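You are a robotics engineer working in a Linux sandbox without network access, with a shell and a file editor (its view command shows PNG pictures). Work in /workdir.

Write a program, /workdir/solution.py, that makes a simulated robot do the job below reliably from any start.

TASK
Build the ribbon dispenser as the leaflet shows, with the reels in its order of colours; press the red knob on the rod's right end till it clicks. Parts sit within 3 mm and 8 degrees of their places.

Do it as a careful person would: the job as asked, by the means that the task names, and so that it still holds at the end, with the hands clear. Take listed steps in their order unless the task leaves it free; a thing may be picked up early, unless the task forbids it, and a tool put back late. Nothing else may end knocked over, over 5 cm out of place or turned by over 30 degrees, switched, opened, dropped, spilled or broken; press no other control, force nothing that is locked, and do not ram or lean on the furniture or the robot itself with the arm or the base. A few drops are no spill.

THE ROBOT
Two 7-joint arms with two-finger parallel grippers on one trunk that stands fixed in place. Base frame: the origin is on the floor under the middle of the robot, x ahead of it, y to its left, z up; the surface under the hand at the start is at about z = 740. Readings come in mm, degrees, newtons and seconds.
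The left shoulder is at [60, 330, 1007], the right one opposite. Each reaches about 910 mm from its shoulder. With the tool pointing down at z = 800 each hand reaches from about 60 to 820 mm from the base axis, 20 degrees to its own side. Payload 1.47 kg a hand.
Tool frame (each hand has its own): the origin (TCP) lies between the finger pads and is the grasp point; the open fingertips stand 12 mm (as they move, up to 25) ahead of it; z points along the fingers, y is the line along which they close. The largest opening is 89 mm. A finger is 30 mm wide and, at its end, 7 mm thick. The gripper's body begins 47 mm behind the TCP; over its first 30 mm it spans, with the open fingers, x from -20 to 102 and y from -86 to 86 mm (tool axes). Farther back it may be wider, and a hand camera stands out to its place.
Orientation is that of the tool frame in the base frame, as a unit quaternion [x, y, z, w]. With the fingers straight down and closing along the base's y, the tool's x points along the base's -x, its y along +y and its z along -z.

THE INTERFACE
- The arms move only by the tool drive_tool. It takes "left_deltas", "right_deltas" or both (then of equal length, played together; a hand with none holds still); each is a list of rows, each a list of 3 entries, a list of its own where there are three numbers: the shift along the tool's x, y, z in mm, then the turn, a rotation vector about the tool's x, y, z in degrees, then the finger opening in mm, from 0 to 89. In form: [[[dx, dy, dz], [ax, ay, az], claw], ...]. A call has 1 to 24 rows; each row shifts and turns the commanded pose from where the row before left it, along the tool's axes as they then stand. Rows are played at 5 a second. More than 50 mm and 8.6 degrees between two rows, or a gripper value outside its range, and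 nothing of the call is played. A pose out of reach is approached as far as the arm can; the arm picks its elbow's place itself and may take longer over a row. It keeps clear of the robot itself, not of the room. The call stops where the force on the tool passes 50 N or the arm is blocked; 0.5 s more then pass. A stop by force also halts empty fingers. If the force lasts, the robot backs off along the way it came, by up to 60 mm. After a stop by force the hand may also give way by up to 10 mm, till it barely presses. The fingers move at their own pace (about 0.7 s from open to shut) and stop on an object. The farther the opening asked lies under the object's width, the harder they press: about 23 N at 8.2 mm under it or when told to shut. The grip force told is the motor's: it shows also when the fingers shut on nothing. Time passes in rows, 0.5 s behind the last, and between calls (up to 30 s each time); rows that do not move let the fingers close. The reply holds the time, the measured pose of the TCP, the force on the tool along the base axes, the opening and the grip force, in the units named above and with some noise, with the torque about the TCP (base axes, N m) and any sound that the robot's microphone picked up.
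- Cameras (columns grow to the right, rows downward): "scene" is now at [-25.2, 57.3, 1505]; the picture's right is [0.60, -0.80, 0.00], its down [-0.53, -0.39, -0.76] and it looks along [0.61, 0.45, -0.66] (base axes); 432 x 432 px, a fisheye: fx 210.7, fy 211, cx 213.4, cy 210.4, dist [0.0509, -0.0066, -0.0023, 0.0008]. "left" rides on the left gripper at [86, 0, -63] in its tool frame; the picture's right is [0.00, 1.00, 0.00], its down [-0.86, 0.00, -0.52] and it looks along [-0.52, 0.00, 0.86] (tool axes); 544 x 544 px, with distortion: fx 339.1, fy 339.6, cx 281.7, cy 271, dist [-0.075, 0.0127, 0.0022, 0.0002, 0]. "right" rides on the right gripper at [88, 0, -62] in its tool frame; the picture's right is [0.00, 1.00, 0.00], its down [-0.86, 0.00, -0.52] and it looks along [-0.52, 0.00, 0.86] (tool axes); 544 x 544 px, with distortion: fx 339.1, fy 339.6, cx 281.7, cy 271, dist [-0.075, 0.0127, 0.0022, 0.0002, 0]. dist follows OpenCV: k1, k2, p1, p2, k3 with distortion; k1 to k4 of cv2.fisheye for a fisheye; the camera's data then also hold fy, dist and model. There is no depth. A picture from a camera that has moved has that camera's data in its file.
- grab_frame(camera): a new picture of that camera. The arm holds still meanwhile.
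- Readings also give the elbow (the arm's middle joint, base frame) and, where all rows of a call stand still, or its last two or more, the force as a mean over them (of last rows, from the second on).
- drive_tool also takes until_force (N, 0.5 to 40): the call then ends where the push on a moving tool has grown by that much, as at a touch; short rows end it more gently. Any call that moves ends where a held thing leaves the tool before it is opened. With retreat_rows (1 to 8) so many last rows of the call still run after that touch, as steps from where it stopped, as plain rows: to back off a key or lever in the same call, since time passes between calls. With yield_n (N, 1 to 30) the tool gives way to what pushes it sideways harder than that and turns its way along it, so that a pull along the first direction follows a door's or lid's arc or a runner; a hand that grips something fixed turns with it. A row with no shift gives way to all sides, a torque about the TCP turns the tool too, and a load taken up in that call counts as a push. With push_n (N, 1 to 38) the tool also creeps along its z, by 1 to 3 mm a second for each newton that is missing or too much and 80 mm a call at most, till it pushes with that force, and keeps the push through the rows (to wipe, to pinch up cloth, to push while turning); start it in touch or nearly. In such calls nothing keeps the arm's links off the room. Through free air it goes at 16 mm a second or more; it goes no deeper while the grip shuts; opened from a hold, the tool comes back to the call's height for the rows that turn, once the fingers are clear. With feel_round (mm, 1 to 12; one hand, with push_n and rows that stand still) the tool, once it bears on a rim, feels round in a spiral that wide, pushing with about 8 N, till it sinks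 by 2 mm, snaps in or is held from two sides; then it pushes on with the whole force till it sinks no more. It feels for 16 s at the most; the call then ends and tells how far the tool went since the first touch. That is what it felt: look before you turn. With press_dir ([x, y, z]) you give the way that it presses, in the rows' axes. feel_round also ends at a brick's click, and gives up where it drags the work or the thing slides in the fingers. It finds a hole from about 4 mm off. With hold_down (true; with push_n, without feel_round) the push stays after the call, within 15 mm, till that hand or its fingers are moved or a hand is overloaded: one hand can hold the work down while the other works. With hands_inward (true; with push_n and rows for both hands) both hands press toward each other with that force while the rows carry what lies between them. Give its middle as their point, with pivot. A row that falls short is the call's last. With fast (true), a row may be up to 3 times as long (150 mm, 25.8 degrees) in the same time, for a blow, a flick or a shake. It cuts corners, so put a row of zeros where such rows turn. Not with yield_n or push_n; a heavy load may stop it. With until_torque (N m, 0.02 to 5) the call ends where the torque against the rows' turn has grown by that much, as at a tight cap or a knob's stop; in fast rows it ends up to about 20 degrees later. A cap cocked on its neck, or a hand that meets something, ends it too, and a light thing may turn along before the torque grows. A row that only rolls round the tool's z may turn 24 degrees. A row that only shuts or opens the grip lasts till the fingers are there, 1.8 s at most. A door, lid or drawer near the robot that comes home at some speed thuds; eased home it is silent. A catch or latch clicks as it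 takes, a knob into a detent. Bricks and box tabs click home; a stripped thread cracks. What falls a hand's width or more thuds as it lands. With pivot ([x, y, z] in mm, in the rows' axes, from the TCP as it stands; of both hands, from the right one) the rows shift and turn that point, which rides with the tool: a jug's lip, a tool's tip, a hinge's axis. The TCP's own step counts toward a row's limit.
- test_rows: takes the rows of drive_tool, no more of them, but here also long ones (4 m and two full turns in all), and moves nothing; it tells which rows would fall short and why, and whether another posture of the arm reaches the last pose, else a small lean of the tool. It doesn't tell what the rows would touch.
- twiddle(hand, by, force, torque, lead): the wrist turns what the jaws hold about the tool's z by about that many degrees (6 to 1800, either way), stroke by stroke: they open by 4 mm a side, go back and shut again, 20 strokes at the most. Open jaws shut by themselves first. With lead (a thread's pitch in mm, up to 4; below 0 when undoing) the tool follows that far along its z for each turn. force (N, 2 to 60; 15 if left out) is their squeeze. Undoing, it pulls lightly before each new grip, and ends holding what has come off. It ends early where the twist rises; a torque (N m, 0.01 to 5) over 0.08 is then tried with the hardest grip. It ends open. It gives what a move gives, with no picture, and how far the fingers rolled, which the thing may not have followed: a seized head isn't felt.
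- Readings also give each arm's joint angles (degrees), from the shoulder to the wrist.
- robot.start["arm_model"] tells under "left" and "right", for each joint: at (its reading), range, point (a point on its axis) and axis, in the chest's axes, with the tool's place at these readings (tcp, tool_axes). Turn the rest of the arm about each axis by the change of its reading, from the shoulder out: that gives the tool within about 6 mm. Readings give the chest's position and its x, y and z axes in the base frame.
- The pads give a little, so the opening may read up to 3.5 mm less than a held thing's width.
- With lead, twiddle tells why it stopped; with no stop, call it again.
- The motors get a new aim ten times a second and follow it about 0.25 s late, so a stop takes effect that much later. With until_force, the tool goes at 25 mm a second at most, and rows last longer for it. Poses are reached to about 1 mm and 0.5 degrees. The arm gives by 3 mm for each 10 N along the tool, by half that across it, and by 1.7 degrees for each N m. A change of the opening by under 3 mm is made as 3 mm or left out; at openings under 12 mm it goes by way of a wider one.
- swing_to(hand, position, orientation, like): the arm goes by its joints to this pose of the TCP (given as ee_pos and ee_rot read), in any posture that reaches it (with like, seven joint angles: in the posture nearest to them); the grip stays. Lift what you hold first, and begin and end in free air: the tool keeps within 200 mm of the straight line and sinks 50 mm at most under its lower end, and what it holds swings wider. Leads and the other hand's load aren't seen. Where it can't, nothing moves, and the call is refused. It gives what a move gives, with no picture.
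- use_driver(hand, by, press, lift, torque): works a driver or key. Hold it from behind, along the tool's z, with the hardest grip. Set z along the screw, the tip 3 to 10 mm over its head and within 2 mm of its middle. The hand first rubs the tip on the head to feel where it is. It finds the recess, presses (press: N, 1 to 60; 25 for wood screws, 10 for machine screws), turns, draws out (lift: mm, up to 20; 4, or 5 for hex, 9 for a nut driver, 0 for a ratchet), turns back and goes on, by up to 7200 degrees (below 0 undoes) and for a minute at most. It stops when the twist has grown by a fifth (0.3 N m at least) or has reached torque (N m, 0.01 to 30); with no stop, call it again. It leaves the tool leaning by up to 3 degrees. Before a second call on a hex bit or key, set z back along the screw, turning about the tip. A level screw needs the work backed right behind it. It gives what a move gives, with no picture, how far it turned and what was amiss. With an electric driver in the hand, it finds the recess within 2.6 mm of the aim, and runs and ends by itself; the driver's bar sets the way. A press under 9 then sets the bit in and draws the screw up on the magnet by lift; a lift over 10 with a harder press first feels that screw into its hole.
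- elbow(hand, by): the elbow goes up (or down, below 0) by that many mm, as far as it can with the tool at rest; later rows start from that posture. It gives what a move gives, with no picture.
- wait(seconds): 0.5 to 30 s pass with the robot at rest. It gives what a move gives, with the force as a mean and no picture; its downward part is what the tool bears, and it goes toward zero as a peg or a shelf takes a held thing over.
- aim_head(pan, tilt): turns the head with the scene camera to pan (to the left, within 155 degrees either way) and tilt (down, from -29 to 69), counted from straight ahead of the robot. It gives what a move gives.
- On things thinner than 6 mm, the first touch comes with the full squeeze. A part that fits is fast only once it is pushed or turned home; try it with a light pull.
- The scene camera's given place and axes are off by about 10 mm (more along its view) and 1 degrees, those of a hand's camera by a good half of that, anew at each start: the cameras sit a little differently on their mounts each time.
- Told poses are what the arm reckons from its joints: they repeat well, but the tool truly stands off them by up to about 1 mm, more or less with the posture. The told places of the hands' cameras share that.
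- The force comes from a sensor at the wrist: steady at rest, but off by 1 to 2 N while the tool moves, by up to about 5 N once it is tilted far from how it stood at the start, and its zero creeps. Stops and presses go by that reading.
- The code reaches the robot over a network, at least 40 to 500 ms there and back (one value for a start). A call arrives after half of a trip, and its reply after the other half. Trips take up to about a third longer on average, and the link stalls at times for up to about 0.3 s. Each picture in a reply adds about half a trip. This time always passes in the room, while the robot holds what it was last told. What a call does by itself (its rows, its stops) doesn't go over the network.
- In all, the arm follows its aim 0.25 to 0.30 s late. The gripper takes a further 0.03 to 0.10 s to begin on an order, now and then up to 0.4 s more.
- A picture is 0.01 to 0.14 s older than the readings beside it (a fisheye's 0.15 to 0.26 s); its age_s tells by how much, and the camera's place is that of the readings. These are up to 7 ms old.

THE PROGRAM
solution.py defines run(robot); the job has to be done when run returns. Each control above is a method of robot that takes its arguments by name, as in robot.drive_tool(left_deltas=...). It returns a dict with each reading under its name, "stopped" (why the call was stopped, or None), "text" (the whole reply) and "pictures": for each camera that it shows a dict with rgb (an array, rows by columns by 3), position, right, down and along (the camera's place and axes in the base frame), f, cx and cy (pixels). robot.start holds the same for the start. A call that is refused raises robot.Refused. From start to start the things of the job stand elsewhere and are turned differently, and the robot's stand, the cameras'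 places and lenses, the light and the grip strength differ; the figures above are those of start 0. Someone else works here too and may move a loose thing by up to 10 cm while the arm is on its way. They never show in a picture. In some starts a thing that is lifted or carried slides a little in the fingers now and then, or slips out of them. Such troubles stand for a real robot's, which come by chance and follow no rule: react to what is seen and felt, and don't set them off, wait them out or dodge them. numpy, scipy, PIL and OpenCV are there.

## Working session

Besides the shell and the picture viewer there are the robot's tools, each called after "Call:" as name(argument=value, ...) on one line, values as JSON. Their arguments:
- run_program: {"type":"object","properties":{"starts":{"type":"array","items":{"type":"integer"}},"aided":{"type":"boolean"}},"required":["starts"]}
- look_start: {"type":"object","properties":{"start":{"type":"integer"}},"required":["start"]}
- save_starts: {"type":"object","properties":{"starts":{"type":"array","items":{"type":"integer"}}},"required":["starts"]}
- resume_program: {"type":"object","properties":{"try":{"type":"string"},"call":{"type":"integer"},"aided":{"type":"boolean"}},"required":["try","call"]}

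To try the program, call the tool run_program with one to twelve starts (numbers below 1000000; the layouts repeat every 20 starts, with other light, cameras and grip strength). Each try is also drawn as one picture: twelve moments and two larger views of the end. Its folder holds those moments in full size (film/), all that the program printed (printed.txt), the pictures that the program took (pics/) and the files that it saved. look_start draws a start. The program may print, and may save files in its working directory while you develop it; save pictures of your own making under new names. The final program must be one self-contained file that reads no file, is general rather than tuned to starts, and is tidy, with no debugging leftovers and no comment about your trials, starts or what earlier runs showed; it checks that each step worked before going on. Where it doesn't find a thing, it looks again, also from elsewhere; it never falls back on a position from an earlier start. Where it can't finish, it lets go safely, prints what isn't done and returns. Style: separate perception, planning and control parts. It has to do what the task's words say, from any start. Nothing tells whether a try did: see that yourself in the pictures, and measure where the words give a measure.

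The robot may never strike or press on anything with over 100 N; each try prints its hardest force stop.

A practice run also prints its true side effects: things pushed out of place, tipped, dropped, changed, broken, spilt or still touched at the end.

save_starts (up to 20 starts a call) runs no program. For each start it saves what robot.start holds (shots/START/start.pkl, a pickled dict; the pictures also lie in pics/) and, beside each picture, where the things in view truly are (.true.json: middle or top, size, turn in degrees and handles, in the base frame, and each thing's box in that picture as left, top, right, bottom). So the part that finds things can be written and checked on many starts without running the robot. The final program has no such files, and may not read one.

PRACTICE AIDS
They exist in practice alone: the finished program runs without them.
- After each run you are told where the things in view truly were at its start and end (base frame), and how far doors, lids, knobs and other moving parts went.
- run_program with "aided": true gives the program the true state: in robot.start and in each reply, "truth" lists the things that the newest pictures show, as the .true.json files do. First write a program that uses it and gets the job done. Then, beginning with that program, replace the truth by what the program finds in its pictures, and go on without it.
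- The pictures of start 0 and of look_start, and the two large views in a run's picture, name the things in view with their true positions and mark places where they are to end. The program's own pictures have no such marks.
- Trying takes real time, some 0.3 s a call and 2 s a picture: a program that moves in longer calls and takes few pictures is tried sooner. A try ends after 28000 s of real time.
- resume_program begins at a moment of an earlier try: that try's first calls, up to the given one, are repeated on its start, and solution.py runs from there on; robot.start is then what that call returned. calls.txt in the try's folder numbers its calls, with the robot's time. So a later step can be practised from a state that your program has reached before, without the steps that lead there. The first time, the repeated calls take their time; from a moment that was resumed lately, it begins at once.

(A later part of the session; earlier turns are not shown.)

```bash
cd /workdir && cat src/c_sight.py
```

```text
# ---------------------------------------------------------------------------
# Perception, first half: pictures, and fitting shapes to their edges
# ---------------------------------------------------------------------------

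HANDS = ("left", "right")
CAMERA_MOUNT = frame([86.5, 0.0, -62.8], [0, 1, 0], [-0.5165, 0.0, 0.8563])
WOOD = (160, 128, 90)


class Link:
    """A pose that a fit may change. It is expected at mean, give or take spread (three shifts, three turns)."""

    def __init__(self, pose=np.eye(4), spread=(0, 0, 0, 0, 0, 0)):
        self.pose, self.mean, self.spread = pose, pose, np.array(spread, float)

    def strayed(self):
        return untwist(inverse(self.mean) @ self.pose)

    def nudge(self, step):
        self.pose = self.pose @ twist(step)


class Lens:
    """How a lens departs from its data: focal length (per cent), centre (pixels), distortion (per cent)."""

    def __init__(self):
        self.error, self.spread = np.zeros(4), np.array([0.3, 1.5, 1.5, 0.1])

    def strayed(self):
        return self.error

    def nudge(self, step):
        self.error = self.error + step


def pose_of(chain):
    return functools.reduce(np.matmul, [link.pose for link in chain])


class Thing:
    """A thing and its pose on its parent, which is another thing or a hand."""

    def __init__(self, kind, parent, pose, spread):
        self.kind, self.shape, self.colour = kind, SHAPES.get(kind), None
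        self.put(parent, pose, spread)

    def put(self, parent, pose, spread):
        self.parent, self.link = parent, Link(pose, spread)

    def chain(self, tools):
        if self.parent in HANDS:
            return tools[self.parent] + [self.link]
        return (self.parent.chain(tools) if self.parent else []) + [self.link]

    def in_hand(self):
        return self.parent in HANDS or self.parent is not None and self.parent.in_hand()

    def pose(self, tools=None):
        return pose_of(self.chain(tools))


def edge_field(image):
    """For each pixel the way of its edge as cosine and sine of twice the angle, scaled by how clear the edge is."""
    smooth = cv2.GaussianBlur(image.astype(np.float32), (0, 0), 0.8)
    gx, gy = (cv2.Sobel(smooth, cv2.CV_32F, *order, scale=0.125) for order in ((1, 0), (0, 1)))
    field = cv2.GaussianBlur(np.dstack([(gx * gx - gy * gy).sum(axis=2), 2 * (gx * gy).sum(axis=2)]), (0, 0), 0.8)
    return field / (np.linalg.norm(field, axis=2, keepdims=True) + 60.0)


def doubled(directions):
    x, y = np.moveaxis(directions, -1, 0)
    return np.stack([x * x - y * y, 2 * x * y], axis=-1)


def pick(image, pixels):
    """The image's values at an array of rows by columns of pixels."""
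    return cv2.remap(image, pixels.astype(np.float32), None, cv2.INTER_LINEAR)


def hsv(rgb):
    return cv2.cvtColor(rgb.astype(np.float32) / 255, cv2.COLOR_RGB2HSV)


def balance(rgb):
    """The picture with its colour cast and exposure evened out by the wood that it shows."""
    hue, saturation, brightness = np.moveaxis(hsv(rgb[::4, ::4]), -1, 0)
    wood = rgb[::4, ::4][(hue > 20) & (hue < 52) & (saturation > 0.22) & (saturation < 0.7) & (brightness > 0.3)]
    gain = np.array(WOOD) / np.median(wood, axis=0) if len(wood) > 300 else 1.0
    return np.clip(cv2.GaussianBlur(rgb, (0, 0), 0.6) * gain, 0, 255).astype(np.uint8)


class View:
    """A picture of a hand's camera, with the chains of links that lead to both tools as they then stood."""

    def __init__(self, picture, hand, mount, lens, tools, openings):
        self.picture, self.hand, self.lens, self.tools, self.openings = picture, hand, lens, tools, openings
        self.chain = tools[hand] + [mount]
        self.rgb = np.ascontiguousarray(picture["rgb"])
        self.light = cv2.GaussianBlur(self.rgb.astype(np.float32) ** 2 / 255, (0, 0), 0.6)
        self.field = edge_field(self.rgb)
        self.balanced = balance(self.rgb)

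    @property
    def eye(self):
        return pose_of(self.chain)[:3, 3]

    def moved(self, tools, openings):
        """This view as it would be with the hands at other poses; good only for asking what it shows."""
        view = copy.copy(self)
        view.tools, view.openings = {hand: [Link(pose)] for hand, pose in tools.items()}, openings
        view.chain = view.tools[self.hand] + self.chain[-1:]
        return view

    def project(self, points, lens_step=0.0):
        data, error = self.picture, self.lens.error + lens_step
        k1, k2, p1, p2, k3 = data["dist"]
        x, y, z = np.moveaxis(carry(inverse(pose_of(self.chain)), points), -1, 0)
        x, y = x / np.maximum(z, 1e-3), y / np.maximum(z, 1e-3)
        rr = np.minimum(x * x + y * y, 4.0)
        radial = 1 + rr * (k1 + error[3] / 100 + rr * (k2 + rr * k3))
        u = x * radial + 2 * p1 * x * y + p2 * (rr + 2 * x * x)
        v = y * radial + p1 * (rr + 2 * y * y) + 2 * p2 * x * y
        zoom = 1 + error[0] / 100
        pixels = np.stack([u * data["f"] * zoom + data["cx"] + error[1],
                           v * data["fy"] * zoom + data["cy"] + error[2]], axis=-1)
        return np.where(rr[..., None] < 4.0, pixels, -100.0)

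    def shows(self, points, things=(), hands=HANDS):
        """Which points lie in the picture, with none of these things and hands before them."""
        pixels, eye = self.project(points), self.eye
        seen = np.all((pixels > 4) & (pixels < np.array(self.rgb.shape[1::-1]) - 5), axis=1)
        for hand in hands:
            boxes = hand_boxes(self.openings[hand])
            for box in boxes[:-2] if hand == self.hand else boxes:
                seen[seen] = ~box.at(pose_of(self.tools[hand]), 0.7).hides(points[seen], eye)
        for thing in things:
            back = inverse(thing.pose(self.tools))
            seen[seen] = ~thing.shape.hides(carry(back, points[seen]), carry(back, eye))
        return seen

    def colours(self, points):
        """Hue (degrees), saturation and brightness (0 to 1) where the points appear."""
        return hsv(pick(self.balanced, self.project(points).reshape(-1, 1, 2)))[:, 0]

    def flatten(self, points):
        """The picture laid on a grid of points, and where on it something is seen."""
        coarse = points[::3, ::3]
        seen = self.shows(coarse.reshape(-1, 3)).reshape(coarse.shape[:2]).astype(np.uint8)
        seen = cv2.resize(cv2.erode(seen, np.ones((3, 3))), points.shape[1::-1], interpolation=cv2.INTER_NEAREST)
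        return pick(self.balanced, self.project(points)), seen > 0


class Trace:
    """The edge points of a thing that a view ought to show."""

    def __init__(self, view, thing, others):
        self.view, self.thing, self.chain = view, thing, thing.chain(view.tools)
        pose = pose_of(self.chain)
        points, tangents = thing.shape.edges(carry(inverse(pose), view.eye))
        if thing.kind == "fingers":
            seen = view.shows(carry(pose, points), hands=()) & (thing.parent == view.hand)
        else:
            seen = view.shows(carry(pose, points), {thing, *others})
        self.points, self.tangents = points[seen], tangents[seen]
        self.trust = np.ones(len(self.points))

    def project(self, poses=None):
        """The points in the base frame and in the picture, and the edges' normals there."""
        poses = pose_of(self.chain) if poses is None else poses
        turned = np.swapaxes(poses[..., :3, :3], -1, -2)
        points = self.points @ turned + poses[..., None, :3, 3]
        pixels = self.view.project(points)
        along = unit(self.view.project(points + 0.2 * self.tangents @ turned) - pixels)
        return points, pixels, along[..., ::-1] * [-1, 1]

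    def measure(self, reach):
        """How far the picture's edges lie off the points along the normals, and how clear they are."""
        _, pixels, normals = self.project()
        steps = np.arange(-reach - 1, reach + 1.01, 0.5)
        line = pixels[:, None] + steps[None, :, None] * normals[:, None]
        along = (normals[:, ::-1] * [1, -1])[:, None]
        light = np.mean([pick(self.view.light, line + side * along) for side in (-1.2, 0, 1.2)], axis=0)
        slope = np.linalg.norm(light[:, 2:] - light[:, :-2], axis=2)
        shade = np.sqrt(255 * np.maximum(light, 0))
        contrast = np.linalg.norm(shade[:, 2:] - shade[:, :-2], axis=2)
        peak = (slope[:, 1:-1] >= slope[:, :-2]) & (slope[:, 1:-1] > slope[:, 2:])
        merit = peak * slope[:, 1:-1] * np.exp(-2 * (steps[2:-2] / reach) ** 2)
        row, best = np.arange(len(pixels)), merit.argmax(axis=1) + 1
        before, top, after = slope[row, best - 1], slope[row, best], slope[row, best + 1]
        offset = steps[best + 1] + 0.25 * (before - after) / np.minimum(before - 2 * top + after, -1e-6)
        clear = np.clip((contrast[row, best] - 3) / 12, 0, 1) * peak.any(axis=1)
        return np.clip(offset, -reach, reach), clear * self.trust

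    def support(self, poses=None):
        """How much edge of the right way the picture has under each point."""
        _, pixels, normals = self.project(poses)
        field = pick(self.view.field, pixels.reshape(-1, len(self.points), 2)).reshape(pixels.shape)
        return (field * doubled(normals)).sum(axis=-1)

    def jacobian(self, columns, width):
        points, pixels, normals = self.project()

        def rate(moved):
            return ((moved - pixels) * normals).sum(axis=1) / 0.1

        pull = np.column_stack([rate(self.view.project(points + 0.1 * axis)) for axis in np.eye(3)])
        rows = np.zeros((len(points), width))
        for chain, sign in ((self.chain, 1), (self.view.chain, -1)):
            for depth, link in enumerate(chain):
                if link in columns:
                    pose = pose_of(chain[:depth + 1])
                    local = pull @ pose[:3, :3]
                    lever = np.radians(np.cross(carry(inverse(pose), points), local))
                    rows[:, columns[link]] += sign * np.hstack([local, lever])
        if self.view.lens in columns:
            rows[:, columns[self.view.lens]] = np.column_stack(
                [rate(self.view.project(points, 0.1 * axis)) for axis in np.eye(4)])
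        return rows


def traces_of(views, things, others):
    """The traces of the things in the views. Edges that run close beside others are hardly trusted."""
    found = []
    for view in views:
        traces = [trace for trace in (Trace(view, thing, others) for thing in things) if len(trace.points) > 2]
        if not traces:
            continue
        _, pixels, normals = (np.vstack(column) for column in zip(*(trace.project() for trace in traces)))
        a, b = cKDTree(pixels).query_pairs(5, output_type="ndarray").T
        across = np.abs(((pixels[a] - pixels[b]) * normals[a]).sum(axis=1))
        crowded = (np.abs((normals[a] * normals[b]).sum(axis=1)) > 0.95) & (across > 0.7) & (across < 3)
        trust = np.ones(len(pixels))
        trust[np.r_[a[crowded], b[crowded]]] = 0.1
        for trace, share in zip(traces, np.split(trust, np.cumsum([len(trace.points) for trace in traces]))):
            trace.trust = share
        found += traces
    return found


def fit(traces, free, reaches):
    """Changes the free links and lenses till the traces lie on the pictures' edges, seeking ever nearer."""
    if not traces:
        return
    free = list(dict.fromkeys(free))
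    ends = np.cumsum([len(item.spread) for item in free])
    columns = {item: slice(end - len(item.spread), end) for item, end in zip(free, ends)}
    stiffness = 1 / np.maximum(np.concatenate([item.spread for item in free]), 1e-4) ** 2
    for reach in reaches:
        offset, clear = (np.concatenate(column) for column in zip(*(trace.measure(reach) for trace in traces)))
        rows = np.vstack([trace.jacobian(columns, ends[-1]) for trace in traces])
        strayed = np.concatenate([item.strayed() for item in free])
        step = np.zeros(ends[-1])
        for scale in reach / np.array([2.0, 3.0, 4.0, 4.0]):
            weighted = rows.T * (clear / (1 + ((offset - rows @ step) / scale) ** 2) ** 2)
            step = np.linalg.solve(weighted @ rows + np.diag(stiffness), weighted @ offset - stiffness * strayed)
        for item in free:
            item.nudge(step[columns[item]])


def sweep(traces, link, spans, steps):
    """Sets the link to the pose on a grid about it (six spans and steps) where the traces have most support."""
    axes = [np.arange(-int(span / step), int(span / step) + 1) * step for span, step in zip(spans, steps)]
    sixes = np.array(list(itertools.product(*axes)), float)
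    moves = np.tile(np.eye(4), (len(sixes), 1, 1))
    moves[:, :3, :3], moves[:, :3, 3] = Rotation.from_rotvec(sixes[:, 3:], degrees=True).as_matrix(), sixes[:, :3]
    support = -0.01 * np.linalg.norm(sixes / np.maximum(spans, 1e-6), axis=1)
    total = sum(len(trace.points) for trace in traces)
    for trace in traces:
        few = copy.copy(trace)
        stride = max(1, total // 250)
        few.points, few.tangents = trace.points[::stride], trace.tangents[::stride]
        if link in trace.chain:
            pivot = pose_of(trace.chain[:trace.chain.index(link) + 1])
            poses = pivot @ moves @ inverse(pivot) @ pose_of(trace.chain)
        else:
            pivot = pose_of(trace.view.chain)
            poses = pivot @ np.linalg.inv(moves) @ inverse(pivot) @ pose_of(trace.chain)
        support += few.support(poses).sum(axis=1) * stride / total
    link.nudge(sixes[support.argmax()])


def agreement(traces):
    """The share of the traces' points that lie on an edge of the picture."""
    hits = total = 0.0
    for trace in traces:
        offset, clear = trace.measure(2.5)
        hits += (np.minimum(clear * 2, trace.trust) * (np.abs(offset) < 0.8) * (trace.support() > 0.1)).sum()
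        total += trace.trust.sum()
    return hits / (total + 10)
```

```bash
cd /workdir && cat src/d_scene.py
```

```text
# ---------------------------------------------------------------------------
# Perception, second half: finding the things and keeping track of them
# ---------------------------------------------------------------------------

CELL = 2.0                      # the mesh of maps of the table
LEAFLET_SLOPE = 60.0
ON_TABLE = (20, 20, 0, 0, 0, 10)
IN_SEAT = {"reel": (2, 0.7, 0.4, 0, 1.5, 2), "divider": (0.5, 0.5, 0.3, 0.5, 1.5, 1),
           "cheek": (0.5, 0.5, 0.3, 0.5, 1.5, 1), "rod": (5, 0.7, 0.5, 0, 0.4, 0.5),
           "knob": (2, 1, 0.5, 0, 2, 4), "bar": (5, 0.7, 0.5, 0, 0.4, 0.5)}
HALF_TURN = turn(z=180)


def is_brown(colour):
    hue, saturation, brightness = np.moveaxis(colour, -1, 0)
    return ((hue < 27) | (hue > 350)) & (saturation > 0.25) & (saturation < 0.75) & (brightness < 0.46)


def is_pale(colour):
    return (colour[..., 1] < 0.25) & (colour[..., 2] > 0.3)


def is_vivid(colour):
    return (colour[..., 1] > 0.66) & (colour[..., 2] > 0.18)


def has_hue(colour, hue):
    """Wood is near to orange and yellow in hue, so these have to be the more saturated."""
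    least = 0.7 if abs(wrap(hue - 30)) < 25 else 0.45
    near = 10 if abs(wrap(hue - 25)) < 40 else 22
    return (np.abs(wrap(colour[..., 0] - hue)) < near) & (colour[..., 1] > least) & (colour[..., 2] > 0.12)


FEATURES = {
    "edges": edge_field,
    "brown": lambda image: is_brown(hsv(image))[..., None],
    "white": lambda image: is_pale(hsv(image))[..., None] - 0.5,
    "parts": lambda image: (is_vivid(hsv(image)) | is_pale(hsv(image)))[..., None],
}


def patch(x0, x1, y0, y1, weight):
    """Rows of x, y and value, which fill a rectangle and sum to the weight."""
    points = Box([x0, y0, 0], [x1, y1, 0]).lattice(1.0)
    points[:, 2] = weight / len(points)
    return points


def surround(x, y, weight, width=14.0):
    return np.vstack([patch(-x, x, y, y + width, weight * 0.35), patch(-x, x, -y - width, -y, weight * 0.35),
                      patch(x, x + width, -y, y, weight * 0.15), patch(-x - width, -x, -y, y, weight * 0.15)])


def stencil(kind, seats):
    """How a board or holder with parts at these places looks from above: layers of height, feature and rows."""
    shape = SHAPES[kind]
    x, y, _ = shape.hull.high
    if kind == "board":
        top = shape.points[:, 2] == BOARD_TOP
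        layers = [(BOARD_TOP, "edges", np.hstack([shape.points[top, :2], shape.tangents[top, :2] * 2 / top.sum()]))]
    else:
        layers = [(8.0, "brown", np.vstack([patch(-x, x, -y, y, 1), surround(x + 4, y + 4, -1)]))]
    spots = [(carry(pose, SHAPES[part].middle * [1, 0, 1]), SHAPES[part].hull.high)
             for part, pose in seats if part not in ("rod", "bar")]
    if spots:
        rows = [patch(at[0] - size[0], at[0] + size[0], at[1] - size[1] * 0.7, at[1] + size[1] * 0.7, 1 / len(spots))
                for at, size in spots]
        layers.append((spots[0][0][2] + 5, "parts", np.vstack(rows + [surround(x + 10, y + 20, -1)])))
    return layers


LEAFLET_STENCIL = [(0.0, "white", np.vstack([patch(-208, 208, 1, 11, 1), patch(-208, 208, -13, -1, -1),
                                             patch(-232, -214, 1, 11, -0.1), patch(214, 232, 1, 11, -0.1)]))]


def scan(views, table, layers, yaws, count, apart_by=30.0):
    """The best places on the table for a stencil, as pairs of score and pose."""
    x, y = np.meshgrid(np.arange(130, 930, CELL), np.arange(-560, 900, CELL))
    reach = int(max(np.linalg.norm(rows[:, :2], axis=1).max() for _, _, rows in layers) / CELL) + 2
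    maps = []
    for height, feature, _ in layers:
        grid = np.dstack([x, y, np.full(x.shape, table + height)])
        flats = [view.flatten(grid) for view in views]
        mean = sum(FEATURES[feature](image) * seen[..., None] for image, seen in flats)
        mean = mean / np.maximum(sum(seen * 1.0 for _, seen in flats), 1)[..., None]
        maps.append(np.pad(mean.astype(np.float32), ((reach, reach), (reach, reach), (0, 0))))
    best, best_yaw = np.full(x.shape, -np.inf), np.zeros(x.shape)
    for yaw in yaws:
        spin, score = turn(z=yaw)[:2, :2].T, 0.0
        for (_, feature, rows), seen in zip(layers, maps):
            values = rows[:, 2:]
            if feature == "edges":
                values = -doubled(unit(values @ spin)) * np.linalg.norm(values, axis=1, keepdims=True)
            cells = np.round(rows[:, :2] @ spin / CELL).astype(int) + reach
            template = np.zeros((2 * reach + 1, 2 * reach + 1, values.shape[1]), np.float32)
            np.add.at(template, (cells[:, 1], cells[:, 0]), values)
            score = score + cv2.matchTemplate(seen, template, cv2.TM_CCORR)
        best_yaw[score > best] = yaw
        best = np.maximum(best, score)
    found = []
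    for _ in range(count):
        cell = np.unravel_index(best.argmax(), best.shape)
        found.append((best[cell], shift(x[cell], y[cell]) @ turn(z=best_yaw[cell])))
        best[np.hypot(x - x[cell], y - y[cell]) < apart_by] = -np.inf
    return found


class Scene:
    """What the robot knows of its cameras, the table and the things on it."""

    def __init__(self):
        self.mounts = {hand: Link(CAMERA_MOUNT, (8, 8, 10, 0.6, 0.6, 0.6)) for hand in HANDS}
        self.lenses = {hand: Lens() for hand in HANDS}
        self.fingers = [Thing("fingers", hand, np.eye(4), (0.05, 0.05, 0.2, 0, 0, 0)) for hand in HANDS]
        self.table = Thing("table", None, shift(z=740.0), (0, 0, 8, 0, 0, 0))
        self.things, self.leaflets = [], []

    @property
    def height(self):
        return self.table.pose()[2, 3]

    def all_of(self, *kinds):
        return [thing for thing in self.things if thing.kind in kinds]

    def the(self, kind):
        return next(iter(self.all_of(kind)), None)

    def load(self, carrier):
        return [thing for thing in self.things if thing.parent is carrier]

    def settle(self, views, things, reaches=((5, 3), (2, 2)), also=()):
        """Fits the things to the views and tells for each how well it agrees with them."""
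        slack = [link for view in views for chain in view.tools.values() for link in chain[1:]]
        for stage in reaches:
            traces = traces_of(views, things, self.things)
            fit(traces, [thing.link for thing in things] + slack + list(also), stage)
        return {thing: agreement([trace for trace in traces if trace.thing is thing]) for thing in things}

    def best_views(self, views, thing, count):
        """The views that show most of a thing, near ones first."""
        def worth(view):
            points = carry(thing.pose(view.tools), thing.shape.core)
            return view.shows(points).mean() ** 3 / np.linalg.norm(points[0] - view.eye)

        return sorted(views, key=worth, reverse=True)[:count]

    def core_colours(self, views, thing):
        others = [other for other in self.things if other is not thing]
        found = [np.zeros((0, 3))]
        for view in views:
            points = carry(thing.pose(view.tools), thing.shape.core)
            seen = view.shows(points, others)
            if seen.any():
                found.append(view.colours(points[seen]))
        return np.vstack(found)

    # The cameras

    def sight_cameras(self, views):
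        """Finds roughly how each camera sits on its hand, from the open fingers."""
        for fingers in self.fingers:
            own, mount = [view for view in views if view.hand == fingers.parent], self.mounts[fingers.parent]
            sweep(traces_of(own[:2], [fingers], []), mount, (21, 21, 28, 0, 0, 0), (1.5, 1.5, 2.5, 1, 1, 1))
            fit(traces_of(own, [fingers], []), [mount], (5, 4, 3, 2))

    def calibrate(self, views):
        """Fits cameras, table and things to all views at once."""
        cameras = [*self.mounts.values(), *self.lenses.values(), self.table.link]
        self.settle(views, self.things + self.fingers, ((8, 6, 5, 4), (4, 4, 3, 3)), cameras)
        self.tell_ends(views)
        sharp = [thing for thing in self.things if thing.kind not in SEATS]
        holders = [holder.link for holder in self.all_of(*SEATS)]
        return self.settle(views, sharp + self.fingers, ((3, 3, 2, 2, 2),), cameras + holders)

    # The board and the holders

    def find(self, views, kind):
        """Finds the board or a holder, with what it carries. Tells whether it is there."""
        carrier = self.the(kind)
        new = carrier is None
        if new:
            carrier = Thing(kind, self.table, np.eye(4), ON_TABLE)
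            self.things += [carrier] + [Thing(kinds[0], carrier, pose, IN_SEAT[kinds[0]])
                                        for kinds, pose in SEATS.get(kind, [])]
        load, before = self.load(carrier), carrier.link
        layers = stencil(kind, [(part.kind, part.link.mean) for part in load])
        yaws = np.arange(0, 180 if new and kind != "board" else 360, 4.0)
        tries = []
        for score, pose in scan(views, self.height, layers, yaws, 3):
            if score < 0.3 or tries and score < 0.7 * tries[0][2]:
                break
            for flip in (np.eye(4), shift(y=2 * SLOT_Y) @ HALF_TURN) if kind == "board" else (np.eye(4),):
                carrier.put(self.table, pose @ flip, ON_TABLE)
                tries.append((self.home_in(self.best_views(views, carrier, 3), carrier), carrier.link, score))
        share, carrier.link, _ = max(tries, key=lambda entry: entry[0] + entry[2], default=(0, before, 0))
        if share < 0.25:
            carrier.link = before
            if new:
                self.things = [thing for thing in self.things if thing not in [carrier] + load]
            return False
        if new:
            self.tell_parts(self.best_views(views, carrier, 4), carrier)
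        return True

    def home_in(self, views, carrier, span=9.0):
        """Brings a roughly known carrier and its load on to the edges. Tells the agreement."""
        shares = []
        group = [carrier] + self.load(carrier)
        sweep(traces_of(views, group, self.things), carrier.link, (span, span, 0, 0, 0, 4), (1.5, 1.5, 1, 1, 1, 1))
        for view in views:
            start = carrier.link.pose
            traces = traces_of([view], group, self.things)
            fit(traces, [carrier.link], (6, 4, 3, 2))
            shares.append((agreement(traces), carrier.link.pose))
            carrier.link.pose = start
        share, carrier.link.pose = max(shares, key=lambda entry: entry[0])
        return share

    def tell_parts(self, views, holder):
        """Finds out by their colours which kind of part each seat holds, and where the cheeks' arms are."""
        def share(part, test):
            return test(self.core_colours(views, part)).sum()

        for part in self.load(holder):
            if part.kind == "divider" and share(part, is_vivid) > share(part, is_pale):
                part.kind, part.shape = "cheek", SHAPES["cheek"]
                self.choose_way(part, lambda: share(part, is_vivid))
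            elif part.kind == "bar":
                self.choose_way(holder, lambda: share(part, is_pale))

    @staticmethod
    def choose_way(thing, merit):
        """Turns a thing round if that has more merit."""
        links = [Link(pose, thing.link.spread) for pose in (thing.link.pose, thing.link.pose @ HALF_TURN)]
        merits = []
        for thing.link in links:
            merits.append(merit())
        thing.link = links[int(np.argmax(merits))]

    def tell_ends(self, views):
        """Finds out at which end the rod has its head, and as far as can be seen the knob its bore."""
        rod, knob = self.the("rod"), self.the("knob")

        def merit(part):
            sweep(traces_of(views, [part], self.things), part.link, (12, 0, 0, 0, 0, 0), (1, 1, 1, 1, 1, 1))
            return self.settle(views, [part])[part]

        self.choose_way(rod, lambda: merit(rod))
        self.choose_way(knob, lambda: merit(knob))

    def shows_bore(self, view, knob):
        """Whether the knob's face that is turned to the camera has the bore in it."""
        pose = knob.pose(view.tools)
        x = KNOB_HALF * np.sign(carry(inverse(pose), view.eye)[0])
        middle = view.colours(carry(pose, np.vstack([circle(x, radius)[::6] for radius in (1.5, 3, 4.5)])))[:, 2]
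        rim = view.colours(carry(pose, circle(x, 6.7)[::6]))[:, 2]
        return np.percentile(middle, 20) / np.median(rim) < 0.8

    def learn_colours(self, views):
        for part in self.all_of("reel", "cheek", "knob"):
            colours = self.core_colours(views, part)
            hues = colours[is_vivid(colours), 0]
            if len(hues):
                part.colour = hues[np.abs(wrap(hues[:200, None] - hues[:200])).sum(axis=1).argmin()]

    # Keeping track

    def confirms(self, views, part, share):
        """Whether a fitted part has both the edges and the colour that it should have."""
        colours = self.core_colours(views, part)
        if len(colours) > 20 and part.colour is not None and has_hue(colours, part.colour).mean() < 0.25:
            return False
        if len(colours) > 20 and part.kind in ("divider", "bar") and (colours[:, 1] < 0.33).mean() < 0.4:
            return False
        return share > 0.4

    def follow(self, views, carrier):
        """Fits a carrier and its load anew, if they are still near where they were. Tells whether they are."""
        group = [carrier] + self.load(carrier)
        before = [thing.link.pose for thing in group]
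        for span in (0.0, 15.0):
            carrier.put(self.table, before[0], ON_TABLE)
            if span:
                self.home_in(views, carrier, span)
            fit(traces_of(views, group, self.things), [carrier.link], (6, 4))
            self.settle(views, group, ((3, 2, 2),))
            if agreement(traces_of(views, group, self.things)) > 0.45:
                return True
            for thing, pose in zip(group, before):
                thing.link.pose = pose
        return False

    def sees(self, views, part):
        return self.confirms(views, part, agreement(traces_of(views, [part], self.things)))

    def gauge(self, views, part):
        """Measures how a part sits between the fingers, where it may have slid. Tells whether that worked."""
        before = part.link.pose
        loose = part.link.spread > 1.5
        for span in (3.0, 12.0):
            part.put(part.parent, before, part.link.spread)
            spans, steps = loose * np.array([span] * 3 + [span * 1.5] * 3), np.array([1.0] * 3 + [1.5] * 3)
            if part.shape.hull.high[0] > 50:
                spans[3:], steps[3:] = spans[3:] / 3, steps[3:] / 3
            sweep(traces_of(views, [part], self.things), part.link, spans, steps * (1 if span < 5 else 1.5))
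            part.link.mean = part.link.pose
            share = self.settle(views, [part], ((4, 3), (2, 2)))[part]
            if self.confirms(views, part, share - (0.15 if span < 5 else 0)):
                return True
        part.link.pose = before
        return False

    def bare(self, views):
        """A test that tells of points on the table whether some view shows bare wood there."""
        def test(points):
            wood = np.zeros(len(points), bool)
            for view in views:
                hue, saturation, brightness = view.colours(points).T
                wood |= (view.shows(points) & (np.abs(hue - 33) < 8) & (np.abs(saturation - 0.48) < 0.17)
                         & (brightness > 0.25))
            return wood

        return test

    # The leaflets

    def find_leaflets(self, views):
        """Finds the sheets that lean at the back by their lower edges."""
        found = scan(views, self.height, LEAFLET_STENCIL, np.arange(-120, -59, 1.0), 2, apart_by=400.0)
        self.leaflets = [self.table.pose() @ pose @ turn(x=LEAFLET_SLOPE) for score, pose in found if score > 0.06]

    def read_order(self, views):
        """The reels from left to right, as a leaflet's last panel shows them from above; None if none is read."""
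        reels = self.all_of("reel")
        x, y = np.meshgrid(np.arange(65.0, 215.0), np.arange(20.0, 85.0))
        readings = []
        for leaflet, view in itertools.product(self.leaflets, views):
            image, seen = view.flatten(carry(leaflet, np.dstack([x, y, np.zeros(x.shape)])))
            spots = []
            for reel in reels:
                cover = cv2.blur((has_hue(hsv(image), reel.colour) & seen) * 1.0, (9, 25))
                best = cover >= cover.max() - 0.05
                spots.append((np.median(x[best]), cover.max()))
            places, covers = np.array(spots).T
            gaps = np.diff(np.sort(places))
            if covers.min() > 0.5 and np.ptp(gaps) < 0.4 * gaps.mean():
                readings.append((covers.min(), np.argsort(places)))
        return [reels[i] for i in max(readings, key=lambda entry: entry[0])[1]] if readings else None
```

```bash
cd /workdir && cat src/e_planning.py src/f_control.py
```

```text
# ---------------------------------------------------------------------------
# Planning: grasps, vantages, routes, and a site for the board
# ---------------------------------------------------------------------------

OPEN = 89.0
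SHOULDER = {"left": np.array([60.0, 330.0, 1007.0]), "right": np.array([60.0, -330.0, 1007.0])}
SIDE = {"left": 1.0, "right": -1.0}
OTHER = {"left": "right", "right": "left"}
UPPER_ARM, FOREARM = 298.0, 354.0
FINGERS_DOWN = turn(y=180)
FACING = -90.0                  # the board's yaw when its front is turned to the robot


def pointing(yaw, lean=0.0):
    """The tool pointing down, its camera on the side opposite to the yaw; a lean lifts the camera."""
    return turn(z=yaw) @ turn(y=lean) @ FINGERS_DOWN


def looking_at(point, distance, yaw, pitch):
    """The tool's pose for its camera to look at a point, toward the yaw and pitched from straight down."""
    tool = pointing(yaw, 31.1 - pitch)
    camera = tool @ CAMERA_MOUNT
    return shift(*(np.asarray(point) - distance * camera[:3, 2] - camera[:3, 3])) @ tool


def raised(pose, height):
    return shift(z=height) @ pose


def backed(tool, distance):
    return tool @ shift(z=-distance)


def heading(tool):
    _, _, z, w = Rotation.from_matrix(tool[:3, :3] @ FINGERS_DOWN[:3, :3]).as_quat()
    return wrap(2 * np.degrees(np.arctan2(z, w)))


def bearing(hand, tool):
    offset = tool[:3, 3] - SHOULDER[hand]
    return np.degrees(np.arctan2(offset[1], offset[0]))


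def winding(hand, tool):
    """About how far the last joint is turned from one of its stops; the other is at 360."""
    return (SIDE[hand] * (heading(tool) - bearing(hand, tool))) % 360.0


def wrist(hand, tool):
    flange = carry(tool, [0, 0, -247])
    inward = SHOULDER[hand] - flange
    return flange + 76 * unit(inward - (inward @ tool[:3, 2]) * tool[:3, 2])


def forearm(hand, tool):
    """A box about the forearm, with the elbow held high."""
    end = wrist(hand, tool)
    span = min(np.linalg.norm(end - SHOULDER[hand]), UPPER_ARM + FOREARM - 1)
    along = unit(end - SHOULDER[hand])
    run = (span ** 2 + UPPER_ARM ** 2 - FOREARM ** 2) / (2 * span)
    elbow = SHOULDER[hand] + run * along + np.sqrt(max(UPPER_ARM ** 2 - run ** 2, 0)) * unit(UP - along[2] * along)
    return Box([-52, -52, -50], [52, 52, FOREARM], frame(end, UP, elbow - end))


def strain(hand, tool):
    """A cost for poses near the end of the arm's reach or of the last joint's travel."""
    stretch = np.linalg.norm(wrist(hand, tool) - SHOULDER[hand])
    return (max(stretch - 595, 0) / 10) ** 2 + (max(abs(winding(hand, tool) - 180) - 135, 0) / 7) ** 2


def track(hand, start, wound, goals, step=40.0):
    """The poses, one for each row, that lead through the goals. The tool turns the way that its last joint allows."""
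    poses = []
    for goal in goals:
        rewound = winding(hand, goal)
        if abs(wrap(rewound - wound)) < 20:
            rewound = wound + wrap(rewound - wound)
        yaw, spin = heading(start), SIDE[hand] * (rewound - wound) + bearing(hand, goal) - bearing(hand, start)
        first = turn(z=-yaw) @ shift(*-start[:3, 3]) @ start
        last = turn(z=-yaw - spin) @ shift(*-goal[:3, 3]) @ goal
        move = goal[:3, 3] - start[:3, 3]
        count = int(np.ceil(max(np.linalg.norm(move) / step, (abs(spin) + apart(first, last)[1]) / 8, 1)))
        for share in np.arange(1, count + 1) / count:
            poses.append(shift(*(start[:3, 3] + share * move)) @ turn(z=yaw + spin * share) @ blend(first, last, share))
        poses.append(poses[-1])
        start, wound = goal, rewound
    return poses


@functools.lru_cache(maxsize=64)
def hand_skin(opening):
    return np.vstack([box.skin(5.0 if i < 4 else 14.0) for i, box in enumerate(hand_boxes(opening))])


class Grip:
    """How a kind of thing is held: the opening before, its width, the opening after, the tool's poses on it,
    the turns of the thing that make no difference, how it may slide in the fingers, and its weight."""

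    def __init__(self, opening, width, release, holds, ways, play, weight=0.2):
        self.opening, self.width, self.release = opening, width, release
        self.holds, self.ways, self.play, self.weight = holds, ways, play, weight


def rolls(angles, flips=(0,)):
    return [(abs(angle) / 15, turn(z=flip) @ turn(x=angle)) for flip in flips for angle in angles]


def holds(point, past, width, yaws, leans):
    """Poses of the tool whose fingertips go past a point by some distance, each with a cost."""
    return [(abs(lean) / 12, backed(shift(*point) @ pointing(yaw, lean), fingertip(width) - past))
            for yaw in yaws for lean in leans]


PLATE_PLAY = (0.15, 3, 3, 5, 0.4, 0.4)
GRIPS = {
    "board": Grip(58, 44, 58, holds((0, SLOT_Y, 15), 0, 44, (0,), (0,)), rolls((0,)), (3, 0.2, 1, 0.5, 3, 0.5), 3.0),
    "cheek": Grip(24, 6, 18, holds((0, 0, 42), 12, 6, (-90, 90), (0, 12, 24, -12, -24)), rolls((0,)), PLATE_PLAY),
    "divider": Grip(24, 6, 18, holds((0, 0, 42), 12, 6, (-90,), (0, 12, 24, -12, -24)), rolls((0,), (0, 180)),
                    PLATE_PLAY),
    "reel": Grip(70, 56, 66, holds((0, 0, 0), 7, 56, (0,), (0, 10, 20, -10)), rolls((0, 10, -10), (0, 180)),
                 (3, 0.2, 3, 0, 5, 0.7), 0.4),
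    "rod": Grip(36, 22, 36, holds((ROD_NECK - 1.5 - FINGER_HALF, 0, 0), 9, 22, (0,), (0,)), rolls((0, 15, -15, 30, -30)),
                (3, 1.2, 5, 0, 3, 0.7)),
    "knob": Grip(29, 22, 36, holds((1.5 + FINGER_HALF - KNOB_HALF, 0, 0), 6, 22, (180,), (0,)),
                 rolls((0, 7, -7, 15, -15)), (3, 0.2, 3, 0, 5, 1)),
    "bar": Grip(22, 8, 13, holds((0, 0, 0), 4, 8, (0,), (0,)), rolls((0, 15, -15), (0, 180)), (3, 0.2, 3, 0, 3, 0.5)),
}
GRIPS["board"].holds += holds((0, SLOT_Y, 15), 0, 44, (180,), (0,))
BAR_WAYS = [(0.0, turn(x=35) @ turn(z=flip)) for flip in (0, 180)]      # the hand leans away from the reels


def places():
    """Where the parts belong on the board: the slots and the bays from left to right, then rod, knob and bar."""
    return ([shift(PITCH * (i - 2.5), SLOT_Y, SLOT_FLOOR) for i in range(6)],
            [shift(PITCH * (i - 2), SLOT_Y, AXLE_Z) for i in range(5)],
            shift(-CHEEK_FACE - ROD_NECK, SLOT_Y, AXLE_Z), shift(CHEEK_FACE + KNOB_HALF + 1, SLOT_Y, AXLE_Z),
            shift(0, BAR_Y, BAR_Z))


SLOTS, BAYS, ROD_PLACE, KNOB_PLACE, BAR_PLACE = places()


class Planner:
    """Chooses poses and ways that keep clear of what the scene holds. The stance tells how the hands stand."""

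    def __init__(self, scene, stance):
        self.scene, self.stance = scene, stance

    def held_by(self, hand):
        return next((thing for thing in self.scene.things if thing.parent == hand), None)

    def fixtures(self, without=()):
        """Boxes about the table, the leaflets and all that is not in a hand."""
        boxes = [Box([-2000, -2000, -50], [2000, 2000, 0], self.scene.table.pose())]
        boxes += [Box([-214, -50, -90], [214, 310, 2], pose) for pose in self.scene.leaflets]
        for thing in self.scene.things:
            if thing not in without and not thing.in_hand():
                boxes += [box.at(thing.pose()) for box in thing.shape.boxes]
        return boxes

    def arm_boxes(self, hand):
        tool, held = self.stance.aim[hand], self.held_by(hand)
        boxes = [box.at(tool, 6.0) for box in hand_boxes(self.stance.width(hand))] + [forearm(hand, tool)]
        return boxes + ([box.at(tool @ held.link.pose) for box in held.shape.boxes] if held else [])

    def body(self, opening, held=None):
        """Points on a hand and on what it holds, in the tool frame."""
        points = hand_skin(round(opening))
        return np.vstack([points, carry(held.link.pose, held.shape.skin)]) if held else points

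    @staticmethod
    def gaps(hand, tool, body, boxes):
        """How far a hand at this pose, with its forearm, stays from each box; far counts as 40."""
        points = np.vstack([carry(tool, body), forearm(hand, tool).centreline()])
        radii = np.r_[np.zeros(len(body)), np.full(len(points) - len(body), 55.0)]
        gaps = np.full(len(boxes), 40.0)
        rough = points[::12]
        for i, box in enumerate(boxes):
            if box.gap(rough).min() < 130:
                gaps[i] = min((box.gap(points) - radii).min(), 40.0)
        return gaps

    def cost(self, hand, tool, opening, boxes, wish=8.0):
        gap = self.gaps(hand, tool, self.body(opening), boxes).min()
        return strain(hand, tool) + 8 * (max(wish - gap, 0) / wish) ** 2 + (40 - 5 * gap if gap < 0.3 else 0)

    def best_way(self, hand, pose, ways, hold, opening, without):
        """The cost, and the turn of the thing at this pose, with which a hold on it suits the hand best."""
        boxes = self.fixtures(without)
        options = []
        for price, way in ways:
            tool = pose @ way @ hold
            options.append((price + self.cost(hand, tool, opening, boxes)
                            + 0.5 * self.cost(hand, raised(tool, 60), opening, boxes), way))
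        return min(options, key=lambda option: option[0])

    def place_way(self, hand, part, place, hold):
        grip = GRIPS[part.kind]
        ways, without = grip.ways, [part]
        if part.kind == "bar":
            ways, without = BAR_WAYS, [part] + self.scene.all_of("reel")
        return self.best_way(hand, self.scene.the("board").pose() @ place, ways, hold, grip.release, without)

    def grasp(self, hand, part, place):
        """The cost, the turn of the part and the hold on it that suit both taking and placing it."""
        grip = GRIPS[part.kind]
        options = []
        for price, hold in grip.holds:
            cost, way = self.best_way(hand, part.pose(), grip.ways, hold, grip.opening, [part])
            options.append((price + cost + self.place_way(hand, part, place, hold)[0], way, hold))
        return min(options, key=lambda option: option[0])

    def route(self, hand, goal, opening):
        """The poses of a clear way to the goal, and by how much it falls short of being clear."""
        start, wound = self.stance.aim[hand], self.stance.wound(hand)
        body = self.body(max(opening, self.stance.width(hand)), self.held_by(hand))
        fixtures, arm = self.fixtures(), self.arm_boxes(OTHER[hand])
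        boxes = fixtures + arm
        wanted = np.minimum(np.minimum(self.gaps(hand, start, body, boxes), 10.0) - 1, np.r_[
            self.gaps(hand, goal, body, fixtures) - 1, np.full(len(arm), 5.0)])
        if (self.gaps(hand, goal, body, boxes) < wanted).any():
            return [], np.inf
        options = []
        for vias in self.detours(hand, start, goal):
            poses = track(hand, start, wound, vias + [goal])
            short = 0.0
            for pose in poses:
                short = max(short, (wanted - self.gaps(hand, pose, body, boxes)).max())
                if options and short > min(option[1] for option in options):
                    break
            if short <= 0:
                return poses, 0.0
            options.append((poses, short))
        return min(options, key=lambda option: option[1])

    @staticmethod
    def detours(hand, start, goal):
        """Lists of poses to pass, the shortest ways first."""
        yield []
        top = max(start[2, 3], goal[2, 3])
        for rise, back, out in sorted(itertools.product((0, 18, 40, 75, 130), (0, 40, 90), (0, 90)), key=sum):
            over = [raised(pose, top + rise - pose[2, 3]) for pose in (start, goal)]
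            aside = [shift(-back, SIDE[hand] * out) @ pose for pose in over] if back or out else []
            yield over[:1] + aside + over[1:]

    def rest(self, hand):
        """A pose high at the hand's own side, with the last joint wound much as it is."""
        tool = shift(370, SIDE[hand] * 420, self.scene.height + 240)
        wound = np.clip(self.stance.wound(hand), 60, 300)
        return tool @ pointing(bearing(hand, tool) + SIDE[hand] * wound)

    def vantage(self, hand, sample, points, wishes):
        """The best pose for a hand to see the points, of wishes that give cost, distance, yaw and pitch."""
        boxes = self.fixtures() + self.arm_boxes(OTHER[hand])
        best = (np.inf, None)
        for price, *where in sorted(wishes):
            if price < best[0]:
                tool = looking_at(points.mean(axis=0), *where)
                price += self.cost(hand, tool, OPEN, boxes, wish=25.0)
            if price < best[0]:
                view = sample.moved({hand: tool, OTHER[hand]: self.stance.aim[OTHER[hand]]},
                                    {hand: OPEN, OTHER[hand]: self.stance.width(OTHER[hand])})
                price += 12 * (1 - view.shows(points, self.scene.things).mean())
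                best = min(best, (price, tool), key=lambda option: option[0])
        return best[1]

    def site(self, bare):
        """The pose on the table at which the board is best built on; its present one if that will do."""
        board = self.scene.the("board")
        here = board.pose()
        boxes = self.fixtures([board] + self.scene.load(board))[1:]
        leaflets = boxes[:len(self.scene.leaflets)]
        footprint = Box([-92, -45, 0], [92, 45, 0]).lattice(15.0)
        axle = shift(0, SLOT_Y, AXLE_Z + 14)

        def cost(pose):
            gap = min(box.gap(carry(pose, board.shape.skin)).min() for box in boxes)
            total = (max(18 - gap, 0) / 4) ** 2 + (100 if gap < 4 else 0) + (wrap(yaw_of(pose) - FACING) / 18) ** 2
            total += strain("right", pose @ SLOTS[0] @ shift(z=110) @ pointing(-90, 12))
            total += strain("left", pose @ BAYS[-1] @ shift(z=70) @ pointing(0, -5))
            for hand, x, yaw in (("left", -275, 0), ("left", -98, 0), ("right", 125, 180)):
                total += self.cost(hand, pose @ axle @ shift(x) @ pointing(yaw), 36, leaflets, wish=20.0)
            return total

        if cost(here) < 3:
            return here
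        sites = [shift(x, y) @ shift(*here[:3, 3]) @ turn(z=FACING + yaw)
                 for x in range(-60, 61, 15) for y in range(-60, 61, 20) for yaw in range(-24, 25, 8)]
        sites = [pose for pose in sites if min(box.gap(carry(pose, footprint)).min() for box in boxes) > 4]
        ranked = sorted(((cost(pose) + apart(pose, here)[0] / 60 + 1.5, pose) for pose in sites), key=lambda o: o[0])
        for price, pose in ranked:
            if price > cost(here):
                break
            spots = carry(pose, footprint)
            if (bare(spots) | (board.shape.hull.at(here).gap(spots) < 12)).mean() > 0.93:
                return pose
        return here


# ---------------------------------------------------------------------------
# Control: driving the arms
# ---------------------------------------------------------------------------

class Arms:
    """Drives the hands by poses in the base frame, and keeps count of what they were last told."""

    def __init__(self, robot):
        self.robot, self.reading = robot, robot.start
        self.aim = {hand: self.pose(hand) for hand in HANDS}
        self.claw = {hand: self.width(hand) for hand in HANDS}

    def pose(self, hand):
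        pose = shift(*self.reading[hand + "_ee_pos"])
        pose[:3, :3] = Rotation.from_quat(self.reading[hand + "_ee_rot"]).as_matrix()
        return pose

    def width(self, hand):
        return float(self.reading[hand + "_gripper_width"])

    def force(self, hand):
        return np.array(self.reading.get(hand + "_mean force", self.reading[hand + "_force"]), float)

    def wound(self, hand):
        """The winding of the pose aimed at, on the side of the stops where the last joint is."""
        wound, joint = winding(hand, self.aim[hand]), self.reading[hand + "_joint angles"][6] + 180
        return wound + 360 * np.round((joint - wound) / 360)

    def heard(self, sound):
        return sound in self.reading["text"].lower()

    def play(self, hand, poses, **options):
        """Plays the poses as rows, and lets the readings correct the aim. Returns what was amiss, or None."""
        for first in range(0, len(poses), 24):
            leg = [self.aim[hand]] + poses[first:first + 24]
            steps = [untwist(inverse(a) @ b) for a, b in zip(leg, leg[1:])]
            rows = [[step[:3].tolist(), step[3:].tolist(), float(self.claw[hand])] for step in steps]
            self.reading = self.robot.drive_tool(**{hand + "_deltas": rows}, **options)
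            self.aim[hand] = leg[-1]
            if self.reading["stopped"]:
                passed = [blend(a, b, share) for a, b in zip(leg, leg[1:]) for share in np.linspace(0, 1, 21)]
                self.aim[hand] = min(passed, key=lambda pose: sum(apart(pose, self.pose(hand))))
                break
        distance, angle = apart(self.aim[hand], self.pose(hand))
        if np.linalg.norm(self.force(hand)) > 7:
            return self.reading["stopped"] or "the hand bears on something"
        if distance > 4 or angle > 2:
            self.aim[hand] = self.pose(hand)
            return self.reading["stopped"] or "the pose is out of reach"
        self.aim[hand] = blend(self.aim[hand], self.pose(hand), 0.7)
        return self.reading["stopped"]

    def glide(self, hand, goals, step=25.0, **options):
        """Goes straight through the goals."""
        return self.play(hand, track(hand, self.aim[hand], self.wound(hand), goals, step), **options)

    def feel(self, hand, goal, force=4.0, step=5.0):
        """Goes slowly toward the goal, till the hand meets something."""
        return self.glide(hand, [goal], step, until_force=force)

    def trim(self, hand, goal, back, within=0.35, point=(0, 0, 0)):
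        """Lines a point of the tool up with the goal, each time coming from the side that back points to."""
        for _ in range(4):
            miss = carry(goal, point) - carry(self.pose(hand), point)
            if np.linalg.norm(np.cross(miss, unit(back))) < within and apart(goal, self.pose(hand))[1] < within + 0.2:
                return
            if self.play(hand, [shift(*back) @ goal, goal]):
                return

    def wiggle(self, hand, way, steps):
        """Moves by some steps along the way, swaying a little so that nothing that is drawn out stays jammed."""
        start = self.aim[hand]
        sway = [0.5, 0.5, -0.5, -0.5] * steps
        poses = [shift(*way * (i + 1) / steps) @ start @ shift(sway[i], sway[i]) for i in range(steps)]
        return self.play(hand, poses + [shift(*way) @ start] * 4)

    def set_claw(self, hand, opening):
        self.claw[hand] = opening
        self.play(hand, [self.aim[hand]] * 3)

    def picture(self, hand):
        return self.robot.grab_frame(camera=hand)["pictures"][hand]
```

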